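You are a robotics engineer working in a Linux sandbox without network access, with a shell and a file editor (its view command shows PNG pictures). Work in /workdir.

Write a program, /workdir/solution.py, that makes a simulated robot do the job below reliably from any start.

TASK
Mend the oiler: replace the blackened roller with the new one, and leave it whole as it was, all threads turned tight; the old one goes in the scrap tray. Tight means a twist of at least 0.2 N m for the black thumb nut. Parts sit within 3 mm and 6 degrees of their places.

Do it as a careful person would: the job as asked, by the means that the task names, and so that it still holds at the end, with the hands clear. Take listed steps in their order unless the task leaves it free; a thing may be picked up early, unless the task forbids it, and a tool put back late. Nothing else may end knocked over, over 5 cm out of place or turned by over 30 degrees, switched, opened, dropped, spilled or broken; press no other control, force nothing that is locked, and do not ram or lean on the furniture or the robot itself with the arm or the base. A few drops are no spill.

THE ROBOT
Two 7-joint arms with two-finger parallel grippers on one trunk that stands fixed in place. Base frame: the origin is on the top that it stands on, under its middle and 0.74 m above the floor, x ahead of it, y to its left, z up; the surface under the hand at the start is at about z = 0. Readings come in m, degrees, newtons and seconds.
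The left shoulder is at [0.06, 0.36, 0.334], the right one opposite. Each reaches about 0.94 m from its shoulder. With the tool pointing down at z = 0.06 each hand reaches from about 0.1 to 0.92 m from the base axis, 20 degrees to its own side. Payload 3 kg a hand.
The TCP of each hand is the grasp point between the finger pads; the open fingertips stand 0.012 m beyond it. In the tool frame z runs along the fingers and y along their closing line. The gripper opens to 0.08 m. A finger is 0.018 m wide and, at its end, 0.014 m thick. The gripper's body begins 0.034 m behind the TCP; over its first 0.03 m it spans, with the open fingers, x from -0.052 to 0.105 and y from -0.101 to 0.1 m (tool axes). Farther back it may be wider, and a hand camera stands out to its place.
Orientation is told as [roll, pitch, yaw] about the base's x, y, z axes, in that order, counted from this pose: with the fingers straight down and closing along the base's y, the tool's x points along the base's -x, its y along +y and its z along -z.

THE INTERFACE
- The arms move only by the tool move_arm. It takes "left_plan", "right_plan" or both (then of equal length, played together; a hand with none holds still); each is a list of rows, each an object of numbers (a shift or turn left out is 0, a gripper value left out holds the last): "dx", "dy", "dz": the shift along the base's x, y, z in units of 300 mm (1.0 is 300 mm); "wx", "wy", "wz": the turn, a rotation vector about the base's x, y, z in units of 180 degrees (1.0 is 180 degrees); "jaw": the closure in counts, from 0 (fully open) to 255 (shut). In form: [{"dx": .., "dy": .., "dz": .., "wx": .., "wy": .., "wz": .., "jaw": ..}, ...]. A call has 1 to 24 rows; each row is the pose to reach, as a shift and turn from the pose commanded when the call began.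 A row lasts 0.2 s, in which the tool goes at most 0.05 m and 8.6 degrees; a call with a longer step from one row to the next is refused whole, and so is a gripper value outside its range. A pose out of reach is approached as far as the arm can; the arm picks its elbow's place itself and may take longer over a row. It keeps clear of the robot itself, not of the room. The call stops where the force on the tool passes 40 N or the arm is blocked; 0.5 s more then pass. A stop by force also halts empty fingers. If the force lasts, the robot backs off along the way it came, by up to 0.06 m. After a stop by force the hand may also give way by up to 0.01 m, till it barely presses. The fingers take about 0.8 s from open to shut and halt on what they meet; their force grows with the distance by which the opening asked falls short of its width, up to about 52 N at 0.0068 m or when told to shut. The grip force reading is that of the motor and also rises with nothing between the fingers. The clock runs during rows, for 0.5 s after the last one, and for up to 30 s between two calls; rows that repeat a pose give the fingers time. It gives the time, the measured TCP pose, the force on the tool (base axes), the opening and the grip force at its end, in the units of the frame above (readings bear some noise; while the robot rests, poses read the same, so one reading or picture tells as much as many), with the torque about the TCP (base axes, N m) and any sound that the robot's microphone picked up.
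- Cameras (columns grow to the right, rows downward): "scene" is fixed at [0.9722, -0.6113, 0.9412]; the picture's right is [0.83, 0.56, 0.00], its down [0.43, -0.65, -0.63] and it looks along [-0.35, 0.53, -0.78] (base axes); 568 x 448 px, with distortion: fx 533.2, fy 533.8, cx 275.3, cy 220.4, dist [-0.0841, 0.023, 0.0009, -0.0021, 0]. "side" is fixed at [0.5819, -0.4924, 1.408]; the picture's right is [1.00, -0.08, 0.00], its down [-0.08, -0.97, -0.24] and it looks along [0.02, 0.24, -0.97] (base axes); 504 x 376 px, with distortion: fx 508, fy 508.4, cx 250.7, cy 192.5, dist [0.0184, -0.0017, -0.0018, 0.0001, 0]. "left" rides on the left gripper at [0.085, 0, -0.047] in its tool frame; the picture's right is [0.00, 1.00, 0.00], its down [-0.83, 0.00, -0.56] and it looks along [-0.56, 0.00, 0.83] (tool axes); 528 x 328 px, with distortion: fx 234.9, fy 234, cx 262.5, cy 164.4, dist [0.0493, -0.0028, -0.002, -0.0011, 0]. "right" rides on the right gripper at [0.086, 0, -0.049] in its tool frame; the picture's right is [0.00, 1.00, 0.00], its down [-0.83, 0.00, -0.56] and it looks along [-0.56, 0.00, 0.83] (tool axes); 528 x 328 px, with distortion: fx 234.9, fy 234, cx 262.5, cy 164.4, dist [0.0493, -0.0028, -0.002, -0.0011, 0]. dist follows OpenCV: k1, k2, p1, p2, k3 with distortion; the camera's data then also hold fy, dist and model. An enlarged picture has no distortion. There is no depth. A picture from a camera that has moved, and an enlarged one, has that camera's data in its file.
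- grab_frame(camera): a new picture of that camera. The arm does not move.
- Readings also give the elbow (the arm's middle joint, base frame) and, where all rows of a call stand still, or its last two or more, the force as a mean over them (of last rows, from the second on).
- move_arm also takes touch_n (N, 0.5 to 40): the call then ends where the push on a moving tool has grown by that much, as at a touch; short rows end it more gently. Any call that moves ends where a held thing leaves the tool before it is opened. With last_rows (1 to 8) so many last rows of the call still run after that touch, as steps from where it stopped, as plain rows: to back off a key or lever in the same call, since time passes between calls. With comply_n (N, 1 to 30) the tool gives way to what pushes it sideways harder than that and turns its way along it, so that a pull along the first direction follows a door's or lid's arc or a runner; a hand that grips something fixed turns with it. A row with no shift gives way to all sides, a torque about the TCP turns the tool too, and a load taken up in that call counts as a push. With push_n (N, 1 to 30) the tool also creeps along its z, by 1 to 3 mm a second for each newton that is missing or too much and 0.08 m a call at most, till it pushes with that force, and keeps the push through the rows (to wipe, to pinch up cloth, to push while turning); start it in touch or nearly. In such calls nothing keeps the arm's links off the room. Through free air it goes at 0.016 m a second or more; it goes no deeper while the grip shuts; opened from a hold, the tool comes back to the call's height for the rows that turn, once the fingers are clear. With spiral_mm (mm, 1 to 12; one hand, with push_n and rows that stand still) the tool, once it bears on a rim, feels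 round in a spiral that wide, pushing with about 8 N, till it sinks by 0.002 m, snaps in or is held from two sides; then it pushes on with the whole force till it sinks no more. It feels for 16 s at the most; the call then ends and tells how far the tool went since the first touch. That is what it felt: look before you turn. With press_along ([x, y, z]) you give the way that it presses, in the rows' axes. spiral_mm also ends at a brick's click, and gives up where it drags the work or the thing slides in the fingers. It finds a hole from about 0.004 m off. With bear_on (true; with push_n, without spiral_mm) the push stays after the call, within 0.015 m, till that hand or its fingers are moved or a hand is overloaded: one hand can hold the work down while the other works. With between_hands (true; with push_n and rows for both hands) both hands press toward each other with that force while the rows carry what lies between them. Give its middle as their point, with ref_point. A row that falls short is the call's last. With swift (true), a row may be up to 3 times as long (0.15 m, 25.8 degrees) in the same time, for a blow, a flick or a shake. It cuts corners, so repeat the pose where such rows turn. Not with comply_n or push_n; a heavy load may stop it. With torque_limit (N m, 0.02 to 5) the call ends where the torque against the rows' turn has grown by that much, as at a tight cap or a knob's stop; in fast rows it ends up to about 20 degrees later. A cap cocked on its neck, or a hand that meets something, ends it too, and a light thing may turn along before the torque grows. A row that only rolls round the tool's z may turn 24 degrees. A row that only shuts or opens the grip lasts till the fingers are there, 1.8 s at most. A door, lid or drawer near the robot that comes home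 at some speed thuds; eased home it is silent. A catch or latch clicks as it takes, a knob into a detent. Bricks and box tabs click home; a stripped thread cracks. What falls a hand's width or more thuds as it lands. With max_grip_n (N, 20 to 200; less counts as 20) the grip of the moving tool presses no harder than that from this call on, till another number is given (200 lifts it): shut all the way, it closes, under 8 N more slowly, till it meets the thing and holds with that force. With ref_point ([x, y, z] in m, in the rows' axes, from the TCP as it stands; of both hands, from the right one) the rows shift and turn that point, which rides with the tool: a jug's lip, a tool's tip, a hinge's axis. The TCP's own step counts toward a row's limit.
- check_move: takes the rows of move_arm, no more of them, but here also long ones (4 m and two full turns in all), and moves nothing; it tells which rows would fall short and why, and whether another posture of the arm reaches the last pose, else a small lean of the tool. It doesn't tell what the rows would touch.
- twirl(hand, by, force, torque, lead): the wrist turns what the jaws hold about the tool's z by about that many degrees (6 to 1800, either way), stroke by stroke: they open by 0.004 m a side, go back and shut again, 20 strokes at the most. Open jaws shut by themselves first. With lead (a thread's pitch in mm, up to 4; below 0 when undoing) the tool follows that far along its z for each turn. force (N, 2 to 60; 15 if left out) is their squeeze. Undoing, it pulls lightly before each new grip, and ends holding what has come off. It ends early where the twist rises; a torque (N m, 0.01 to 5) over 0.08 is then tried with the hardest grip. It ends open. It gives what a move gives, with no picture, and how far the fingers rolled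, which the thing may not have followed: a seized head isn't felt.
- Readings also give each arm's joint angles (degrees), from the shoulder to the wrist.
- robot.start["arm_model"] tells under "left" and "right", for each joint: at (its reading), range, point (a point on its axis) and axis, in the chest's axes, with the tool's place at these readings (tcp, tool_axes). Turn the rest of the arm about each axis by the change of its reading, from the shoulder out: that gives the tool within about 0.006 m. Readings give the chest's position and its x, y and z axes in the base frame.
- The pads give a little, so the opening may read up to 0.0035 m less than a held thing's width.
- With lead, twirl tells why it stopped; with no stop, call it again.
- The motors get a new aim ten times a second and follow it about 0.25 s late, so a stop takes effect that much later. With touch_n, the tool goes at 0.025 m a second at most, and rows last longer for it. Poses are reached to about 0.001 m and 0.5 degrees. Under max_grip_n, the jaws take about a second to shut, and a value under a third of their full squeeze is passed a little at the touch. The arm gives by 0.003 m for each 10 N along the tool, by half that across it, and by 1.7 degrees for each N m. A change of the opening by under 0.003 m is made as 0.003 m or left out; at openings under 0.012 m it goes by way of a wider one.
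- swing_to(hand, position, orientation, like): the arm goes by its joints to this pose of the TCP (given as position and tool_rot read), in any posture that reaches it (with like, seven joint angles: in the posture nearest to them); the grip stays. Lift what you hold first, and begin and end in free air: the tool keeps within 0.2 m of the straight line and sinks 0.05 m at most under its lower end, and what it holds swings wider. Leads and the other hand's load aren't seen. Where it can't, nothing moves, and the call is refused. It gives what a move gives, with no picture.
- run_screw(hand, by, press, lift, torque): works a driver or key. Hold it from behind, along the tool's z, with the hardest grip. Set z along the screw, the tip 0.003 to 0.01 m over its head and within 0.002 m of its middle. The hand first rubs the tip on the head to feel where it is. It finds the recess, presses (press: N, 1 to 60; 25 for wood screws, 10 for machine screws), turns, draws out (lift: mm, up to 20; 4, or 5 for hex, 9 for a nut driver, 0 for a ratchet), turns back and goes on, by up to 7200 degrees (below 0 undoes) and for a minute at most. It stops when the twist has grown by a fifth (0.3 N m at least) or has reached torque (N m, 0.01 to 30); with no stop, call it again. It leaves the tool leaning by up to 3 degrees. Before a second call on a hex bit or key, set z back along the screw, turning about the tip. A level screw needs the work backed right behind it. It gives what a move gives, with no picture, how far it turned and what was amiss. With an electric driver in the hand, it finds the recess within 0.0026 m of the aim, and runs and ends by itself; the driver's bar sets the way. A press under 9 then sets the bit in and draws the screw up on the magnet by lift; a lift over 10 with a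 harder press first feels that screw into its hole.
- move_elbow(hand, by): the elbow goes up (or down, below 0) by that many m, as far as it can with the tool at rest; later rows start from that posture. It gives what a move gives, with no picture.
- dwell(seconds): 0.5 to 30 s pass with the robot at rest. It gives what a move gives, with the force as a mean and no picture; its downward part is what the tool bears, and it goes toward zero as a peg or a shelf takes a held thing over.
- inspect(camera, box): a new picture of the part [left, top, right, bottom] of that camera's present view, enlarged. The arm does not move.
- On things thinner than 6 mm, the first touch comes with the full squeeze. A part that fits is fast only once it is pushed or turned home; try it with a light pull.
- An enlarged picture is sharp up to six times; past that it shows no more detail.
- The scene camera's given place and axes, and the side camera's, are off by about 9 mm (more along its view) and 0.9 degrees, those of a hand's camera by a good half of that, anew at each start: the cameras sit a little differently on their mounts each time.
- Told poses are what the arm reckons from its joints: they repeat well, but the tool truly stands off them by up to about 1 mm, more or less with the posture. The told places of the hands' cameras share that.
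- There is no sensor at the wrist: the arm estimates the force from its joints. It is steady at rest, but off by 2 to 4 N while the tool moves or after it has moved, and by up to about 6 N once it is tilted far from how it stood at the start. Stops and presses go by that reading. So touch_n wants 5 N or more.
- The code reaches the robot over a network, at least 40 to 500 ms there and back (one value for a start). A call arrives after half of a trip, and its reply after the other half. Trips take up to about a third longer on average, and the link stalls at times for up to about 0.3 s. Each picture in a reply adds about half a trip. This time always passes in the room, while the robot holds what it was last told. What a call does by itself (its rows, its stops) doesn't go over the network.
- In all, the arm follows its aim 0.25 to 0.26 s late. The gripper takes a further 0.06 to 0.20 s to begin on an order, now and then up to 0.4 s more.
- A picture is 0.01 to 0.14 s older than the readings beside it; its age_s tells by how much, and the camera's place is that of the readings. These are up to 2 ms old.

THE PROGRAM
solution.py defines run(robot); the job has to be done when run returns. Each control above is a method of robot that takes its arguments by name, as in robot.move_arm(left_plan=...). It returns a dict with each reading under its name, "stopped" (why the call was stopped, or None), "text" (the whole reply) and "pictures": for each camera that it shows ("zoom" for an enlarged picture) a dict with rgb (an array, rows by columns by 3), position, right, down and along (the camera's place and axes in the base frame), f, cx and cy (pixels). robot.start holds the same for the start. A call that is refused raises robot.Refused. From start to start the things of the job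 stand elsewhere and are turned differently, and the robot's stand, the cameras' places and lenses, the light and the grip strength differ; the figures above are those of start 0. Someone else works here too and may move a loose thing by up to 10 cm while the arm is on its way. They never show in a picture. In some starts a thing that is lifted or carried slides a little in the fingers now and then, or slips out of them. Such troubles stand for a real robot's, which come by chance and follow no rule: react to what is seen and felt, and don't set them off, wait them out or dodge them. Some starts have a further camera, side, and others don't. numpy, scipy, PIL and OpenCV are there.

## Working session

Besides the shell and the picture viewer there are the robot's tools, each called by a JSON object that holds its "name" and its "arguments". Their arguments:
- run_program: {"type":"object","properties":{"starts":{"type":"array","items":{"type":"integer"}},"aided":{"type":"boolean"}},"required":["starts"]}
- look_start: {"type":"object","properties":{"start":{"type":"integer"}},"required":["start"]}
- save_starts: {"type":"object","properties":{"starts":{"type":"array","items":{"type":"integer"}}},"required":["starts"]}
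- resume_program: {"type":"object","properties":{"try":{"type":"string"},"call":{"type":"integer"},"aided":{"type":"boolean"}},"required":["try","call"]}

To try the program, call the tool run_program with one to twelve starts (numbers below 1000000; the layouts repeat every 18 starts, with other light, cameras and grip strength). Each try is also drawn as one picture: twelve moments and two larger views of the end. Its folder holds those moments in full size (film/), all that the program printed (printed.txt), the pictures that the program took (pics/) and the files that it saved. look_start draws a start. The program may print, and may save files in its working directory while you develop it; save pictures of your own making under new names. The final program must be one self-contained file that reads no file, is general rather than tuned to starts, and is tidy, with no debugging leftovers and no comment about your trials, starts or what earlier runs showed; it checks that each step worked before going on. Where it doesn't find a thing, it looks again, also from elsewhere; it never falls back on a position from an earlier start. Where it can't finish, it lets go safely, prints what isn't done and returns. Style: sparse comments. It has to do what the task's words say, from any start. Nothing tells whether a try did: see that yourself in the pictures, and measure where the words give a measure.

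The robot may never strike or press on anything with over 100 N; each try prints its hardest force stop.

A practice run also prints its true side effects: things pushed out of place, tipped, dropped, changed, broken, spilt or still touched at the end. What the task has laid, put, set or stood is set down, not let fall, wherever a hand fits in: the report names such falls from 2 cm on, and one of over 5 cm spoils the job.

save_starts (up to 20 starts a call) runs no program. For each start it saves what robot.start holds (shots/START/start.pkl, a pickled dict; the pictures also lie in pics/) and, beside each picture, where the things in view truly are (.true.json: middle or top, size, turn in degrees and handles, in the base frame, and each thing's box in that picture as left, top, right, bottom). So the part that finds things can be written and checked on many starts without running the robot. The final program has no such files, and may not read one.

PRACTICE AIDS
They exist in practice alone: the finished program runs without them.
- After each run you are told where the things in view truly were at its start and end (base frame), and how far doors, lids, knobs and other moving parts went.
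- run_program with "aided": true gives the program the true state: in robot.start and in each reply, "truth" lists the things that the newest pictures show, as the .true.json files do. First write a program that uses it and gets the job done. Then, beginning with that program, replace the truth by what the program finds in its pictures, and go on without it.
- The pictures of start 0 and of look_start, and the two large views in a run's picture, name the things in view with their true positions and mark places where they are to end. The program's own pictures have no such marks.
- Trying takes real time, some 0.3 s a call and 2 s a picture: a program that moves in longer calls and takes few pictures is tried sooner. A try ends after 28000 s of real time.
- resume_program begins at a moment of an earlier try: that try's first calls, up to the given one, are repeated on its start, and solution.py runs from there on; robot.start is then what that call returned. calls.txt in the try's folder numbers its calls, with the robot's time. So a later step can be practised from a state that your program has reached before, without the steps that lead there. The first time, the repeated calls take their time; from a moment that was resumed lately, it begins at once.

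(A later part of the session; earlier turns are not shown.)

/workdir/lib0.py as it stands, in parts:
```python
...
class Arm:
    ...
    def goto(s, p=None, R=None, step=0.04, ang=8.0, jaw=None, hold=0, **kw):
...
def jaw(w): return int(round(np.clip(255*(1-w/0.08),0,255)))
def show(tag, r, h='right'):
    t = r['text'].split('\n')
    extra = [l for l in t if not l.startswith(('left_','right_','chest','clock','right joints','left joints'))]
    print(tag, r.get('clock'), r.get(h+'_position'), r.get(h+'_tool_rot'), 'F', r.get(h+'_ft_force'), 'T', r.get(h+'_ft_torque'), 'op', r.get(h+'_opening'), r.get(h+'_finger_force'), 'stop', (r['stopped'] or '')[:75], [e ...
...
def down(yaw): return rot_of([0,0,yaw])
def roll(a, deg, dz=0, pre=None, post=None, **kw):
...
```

```bash
cd /workdir; d=$(ls -d runs/* | tail -1); cat $d/printed.txt | cut -c1-200 | head -58
```

```text
turn 368.3 [0.5429, -0.1624, 0.12] [0.0, 0.3, -84.6] F [0.0, -1.6, -0.9] T [-0.01, 0.04, 0.14] op 0.0243 20.1 stop  []
   NUT [([0.543, -0.163, 0.112], -142.0, 0)]
back 372.4 [0.5428, -0.1623, 0.1199] [0.1, -0.1, -139.2] F [0.4, 0.0, -1.2] T [0.07, -0.08, 0.09] op 0.0334 0.1 stop  []
turn 376.3 [0.5429, -0.1626, 0.1191] [0.0, 0.0, -84.4] F [0.4, -1.2, 0.3] T [-0.11, 0.2, 0.03] op 0.0243 19.9 stop  []
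   NUT [([0.543, -0.163, 0.111], -87.0, 0)]
back 380.4 [0.543, -0.1623, 0.1194] [0.1, -0.1, -138.8] F [-0.3, 0.4, -0.3] T [0.0, 0.03, -0.05] op 0.0333 0.1 stop  []
turn 384.6 [0.5429, -0.1625, 0.1188] [0.0, -0.2, -84.5] F [-0.4, -0.1, -0.2] T [-0.05, 0.1, -0.15] op 0.0242 19.4 stop  []
   NUT [([0.543, -0.163, 0.11], -33.0, 0)]
back 388.7 [0.5432, -0.1628, 0.118] [0.2, 0.0, -139.2] F [1.3, -0.6, 0.0] T [0.06, 0.07, 0.14] op 0.0331 0.0 stop  []
turn 392.4 [0.5427, -0.1629, 0.117] [-0.1, 0.2, -84.8] F [1.1, -2.1, -0.4] T [0.16, 0.06, 0.02] op 0.0238 19.8 stop  []
   NUT [([0.543, -0.163, 0.109], 22.0, 0)]
back 396.7 [0.5428, -0.1626, 0.1173] [0.0, -0.1, -139.1] F [0.3, 0.4, -0.6] T [0.02, -0.1, 0.15] op 0.0328 0.0 stop  []
turn 400.4 [0.5427, -0.1625, 0.1167] [-0.1, 0.0, -84.6] F [-0.7, -0.2, 0.2] T [-0.06, -0.03, 0.05] op 0.0238 18.8 stop  []
   NUT [([0.543, -0.163, 0.108], 81.0, 0)]
back 404.6 [0.5431, -0.1628, 0.1165] [-0.1, -0.1, -139.1] F [-0.4, 0.6, -0.6] T [-0.07, -0.07, -0.15] op 0.0328 0.0 stop  []
turn 408.5 [0.5429, -0.1627, 0.1158] [0.0, 0.1, -84.4] F [-0.5, -0.2, -0.2] T [0.14, -0.03, 0.17] op 0.0238 19.3 stop  []
   NUT [([0.543, -0.163, 0.108], 140.0, 0)]
back 412.9 [0.5431, -0.1625, 0.1157] [0.0, 0.0, -139.1] F [1.8, 0.3, 0.1] T [0.1, 0.25, 0.01] op 0.0328 0.0 stop  []
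turn 416.9 [0.5429, -0.1624, 0.1153] [-0.2, 0.2, -84.3] F [-1.6, 0.6, -1.0] T [0.0, -0.03, 0.2] op 0.0238 19.0 stop  []
   NUT [([0.543, -0.163, 0.107], -96.0, 0)]
back 421.3 [0.5432, -0.1632, 0.1145] [0.1, 0.2, -139.5] F [-0.1, 0.2, -0.5] T [0.04, -0.03, -0.05] op 0.033 0.2 stop  []
turn 425.2 [0.5428, -0.1629, 0.1144] [0.0, -0.3, -84.4] F [-0.4, -1.3, 1.3] T [0.12, 0.19, 0.2] op 0.0238 16.9 stop  []
   NUT [([0.543, -0.163, 0.107], -98.0, 0)]
back 429.6 [0.543, -0.1632, 0.1139] [0.1, -0.1, -139.2] F [-0.1, 1.0, -0.5] T [-0.13, -0.05, 0.1] op 0.0328 0.0 stop  []
turn 433.3 [0.543, -0.1625, 0.1135] [0.0, -0.2, -84.5] F [-0.5, 0.8, -0.7] T [0.18, 0.12, 0.06] op 0.0238 19.6 stop  []
   NUT [([0.543, -0.163, 0.107], -99.0, 0)]
back 437.6 [0.543, -0.1625, 0.1131] [-0.1, -0.2, -139.3] F [-0.1, 0.7, -1.2] T [0.04, -0.19, -0.03] op 0.0328 0.0 stop  []
grip 438.8 [0.5431, -0.1627, 0.1132] [-0.1, -0.1, -139.5] F [-0.1, 0.2, -1.1] T [0.02, -0.14, 0.0] op 0.0242 19.9 stop  []
slow 440.3 [0.543, -0.1629, 0.1132] [-0.1, -0.1, -145.1] F [0.0, 0.5, -0.9] T [0.07, 0.04, 0.16] op 0.0238 18.4 stop  []
slow 441.9 [0.5431, -0.1628, 0.1133] [0.0, -0.1, -151.3] F [1.0, -0.3, -0.1] T [0.29, 0.08, 0.15] op 0.0242 20.9 stop  []
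slow 443.4 [0.5431, -0.1628, 0.1133] [0.0, 0.0, -157.4] F [0.8, 1.0, -0.3] T [-0.3, -0.01, 0.06] op 0.0243 22.0 stop  []
slow 444.8 [0.5431, -0.1628, 0.1132] [0.0, 0.0, -163.3] F [0.1, 0.3, -0.6] T [0.05, -0.13, 0.24] op 0.0243 21.5 stop  []
   NUT [([0.543, -0.163, 0.107], -99.0, 0)]
open 446.3 [0.5431, -0.1629, 0.1132] [0.0, -0.1, -163.4] F [0.1, 0.3, -0.7] T [0.05, -0.11, 0.16] op 0.0334 0.1 stop  []
.14]
right_ft_torque: [-0.09, 0.19, -0.07]
right_opening: 0.0386
right_finger_force: 0.2
right_joint angles: [-95.2, -35.5, 119.2, 129.8, 49.0, 42.4, -117.7]
right_elbow: [0.1511, -0.1508, 0.5679]
chest position: [0.0, -0.0001, 0.334]
chest axes: [[1.0, 0.0, 0.0], [0.0, 1.0, 0.0], [0.0, 0.0, 1.0]]
fingers rolled: 90.0
strokes: 2
twirl 456.0 [0.5428, -0.1632, 0.1136] [0.0, -0.1, 106.6] F [0.2, 0.6, 0.0] T [-0.09, 0.19, -0.07] op 0.0386 0.2 stop  ['fingers rolled: 90.0', 'strokes: 2']
   NUT [([0.543, -0.163, 0.107], -99.0, 0)]
-0.94]
right_ft_torque: [-0.11, 0.06, 0.09]
right_opening: 0.0382
right_finger_force: 0.1
right_joint angles: [-87.9, -46.6, 110.6, 128.3, 60.8, 51.3, -33.8]
right_elbow: [0.1279, -0.1079, 0.5301]
chest position: [0.0, -0.0001, 0.334]
chest axes: [[1.0, 0.0, 0.0], [0.0, 1.0, 0.0], [0.0, 0.0, 1.0]]
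fingers rolled: 90.0
strokes: 2
twirl 464.6 [0.543, -0.1626, 0.1139] [0.0, 0.1, 16.4] F [0.7, 0.6, -1.0] T [-0.11, 0.06, 0.09] op 0.0382 0.1 stop  ['fingers rolled: 90.0', 'strokes: 2']
   NUT [([0.543, -0.163, 0.107], -99.0, 0)]
```

```bash
cd /workdir; cat >> lib0.py <<'EOF'
def proj(pic, P):
    d = np.array(P)-pic['position']; z = d@pic['along']
    return np.array([pic['cx']+pic['f']*(d@pic['right'])/z, pic['cy']+pic['f']*(d@pic['down'])/z])
EOF
cp lib0.py dev/; cat lib0.py > solution.py; cat >> solution.py <<'EOF'
def run(robot):
    T = {t['name']:t for t in robot.start['truth']}
    O = np.array(T['oiler bridge']['centre'][:2]); oy = T['oiler bridge']['yaw']
    h = 'right' if O[1]<0 else 'left'; sg = -1 if h=='right' else 1
    S = np.array([0.06,0.36*sg])
    idle = Arm(robot, 'left' if h=='right' else 'right')
    idle.goto([*idle.p[:2],0.42]); idle.goto([0.4,-0.45*sg,0.45])
    a = Arm(robot, h); a.yaw=0
    rec=[]
    def az(p): return np.degrees(np.arctan2(p[1]-S[1],p[0]-S[0]))
    def turn(y):
        if abs(y-a.yaw)>0.5: roll(a,y-a.yaw)
        a.yaw=y; a.goto(R=down(y),hold=1)
    def pick(y,p,per=180):
        return min((y+per*k for k in range(-4,5)), key=lambda v:abs(v-az(p)-45))
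    def shot(tag, P=None, zoom=2):
        r = robot.grab_frame(camera=h); pic=r['pictures'][h]
        rec.append(dict(tag=tag,pic=pic,truth=r.get('truth'),read={k:v for k,v in a.last.items() if k.startswith(h)},hand=h))
        if P is not None:
            u,v=proj(pic,P); w,hh=264/zoom,164/zoom
            u=np.clip(u,w,528-w); v=np.clip(v,hh,328-hh)
            q = robot.inspect(camera=h, box=[int(u-w),int(v-hh),int(u+w),int(v+hh)])
            rec.append(dict(rec[-1],tag=tag+'z',pic=q['pictures']['zoom']))
        T.update({t['name']:t for t in r['truth'] if 'centre' in t or t['name'] not in T})
        print(tag, a.last['clock'], a.last[h+'_joint angles'], a.last[h+'_opening'], [(t['name'],t['centre'],t['yaw'],t['tilt']) for t in r['truth'] if t['name'] in('new roller','scrap tray') and 'centre' in t])
    a.goto([*a.p[:2],0.36]); a.goto([*O,0.36])
    for k in range(4):
        turn(az(O)-90+90*k); shot(f'high{k}',[*O,0.06],2.6)
    a.goto([*O,0.21])
    for k in (3,2,1,0):
        turn(az(O)-90+90*k); shot(f'low{k}')
    try:
        c=np.array(T['new roller']['centre'][:2]); y=pick(T['new roller']['yaw'],c)
        turn(y); a.goto([*c,0.19],hold=1); shot('roller',[*c,0.015])
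        c=np.array(T['new roller']['centre'][:2]); y=pick(T['new roller']['yaw'],c); turn(y)
        d=np.array([np.cos(np.radians(y)),np.sin(np.radians(y))]); n=np.array([-d[1],d[0]])
        Ro=Rot.from_euler('z',oy,degrees=True).as_matrix()[:2,:2]
        def clear(off):
            P=np.array([c+d*(off+i)+n*j for i,js in ((-0.03,.1),(0.03,.1),(0.052,.016),(-0.11,.014),(-0.07,.014)) for j in np.linspace(-js,js,21)])
            q=np.abs((P-O)@Ro)-[0.07,0.03]
            return np.linalg.norm(np.maximum(q,0),axis=1).min()
        off=max(np.arange(-0.04,0.041,0.004),key=lambda o:min(clear(o),0.012)-0.01*abs(o+0.008))
        print('off',off,clear(off))
        if clear(off)>0.005:
            G=c+d*off
            a.goto([*G,0.13],jaw=jaw(0.042),hold=1); shot('roller2')
            a.goto([*G,0.04],touch_n=None) if False else a.goto([*G,0.06])
            show('down',a.goto([*G,0.018],step=0.005,touch_n=6),h)
            show('grip',a.goto(jaw=255),h)
            a.goto([*G,0.19],hold=1); shot('held')
            a.goto([*(O+Ro@[0,-0.03]),0.19],hold=1); shot('held2')
            a.goto([*G,0.19],hold=1); shot('held3')
            if a.last[h+'_opening']>0.02:
                a.goto([*G,0.03]); a.goto([*G,0.012],step=0.005,touch_n=6)
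            a.goto(jaw=jaw(0.042)); a.goto([*G,0.19],hold=1); shot('after')
        t=T['scrap tray']; c=np.array(t.get('centre',t.get('top'))[:2])
        r=np.linalg.norm(c-S); G=S+(c-S)*min(1,0.72/r)
        turn(pick(az(G),G,360)); a.goto([*G,0.22],jaw=0,hold=1); shot('tray')
    finally:
        pickle.dump(rec,open('rec.pkl','wb'))
EOF
```

```text
(no output)
```

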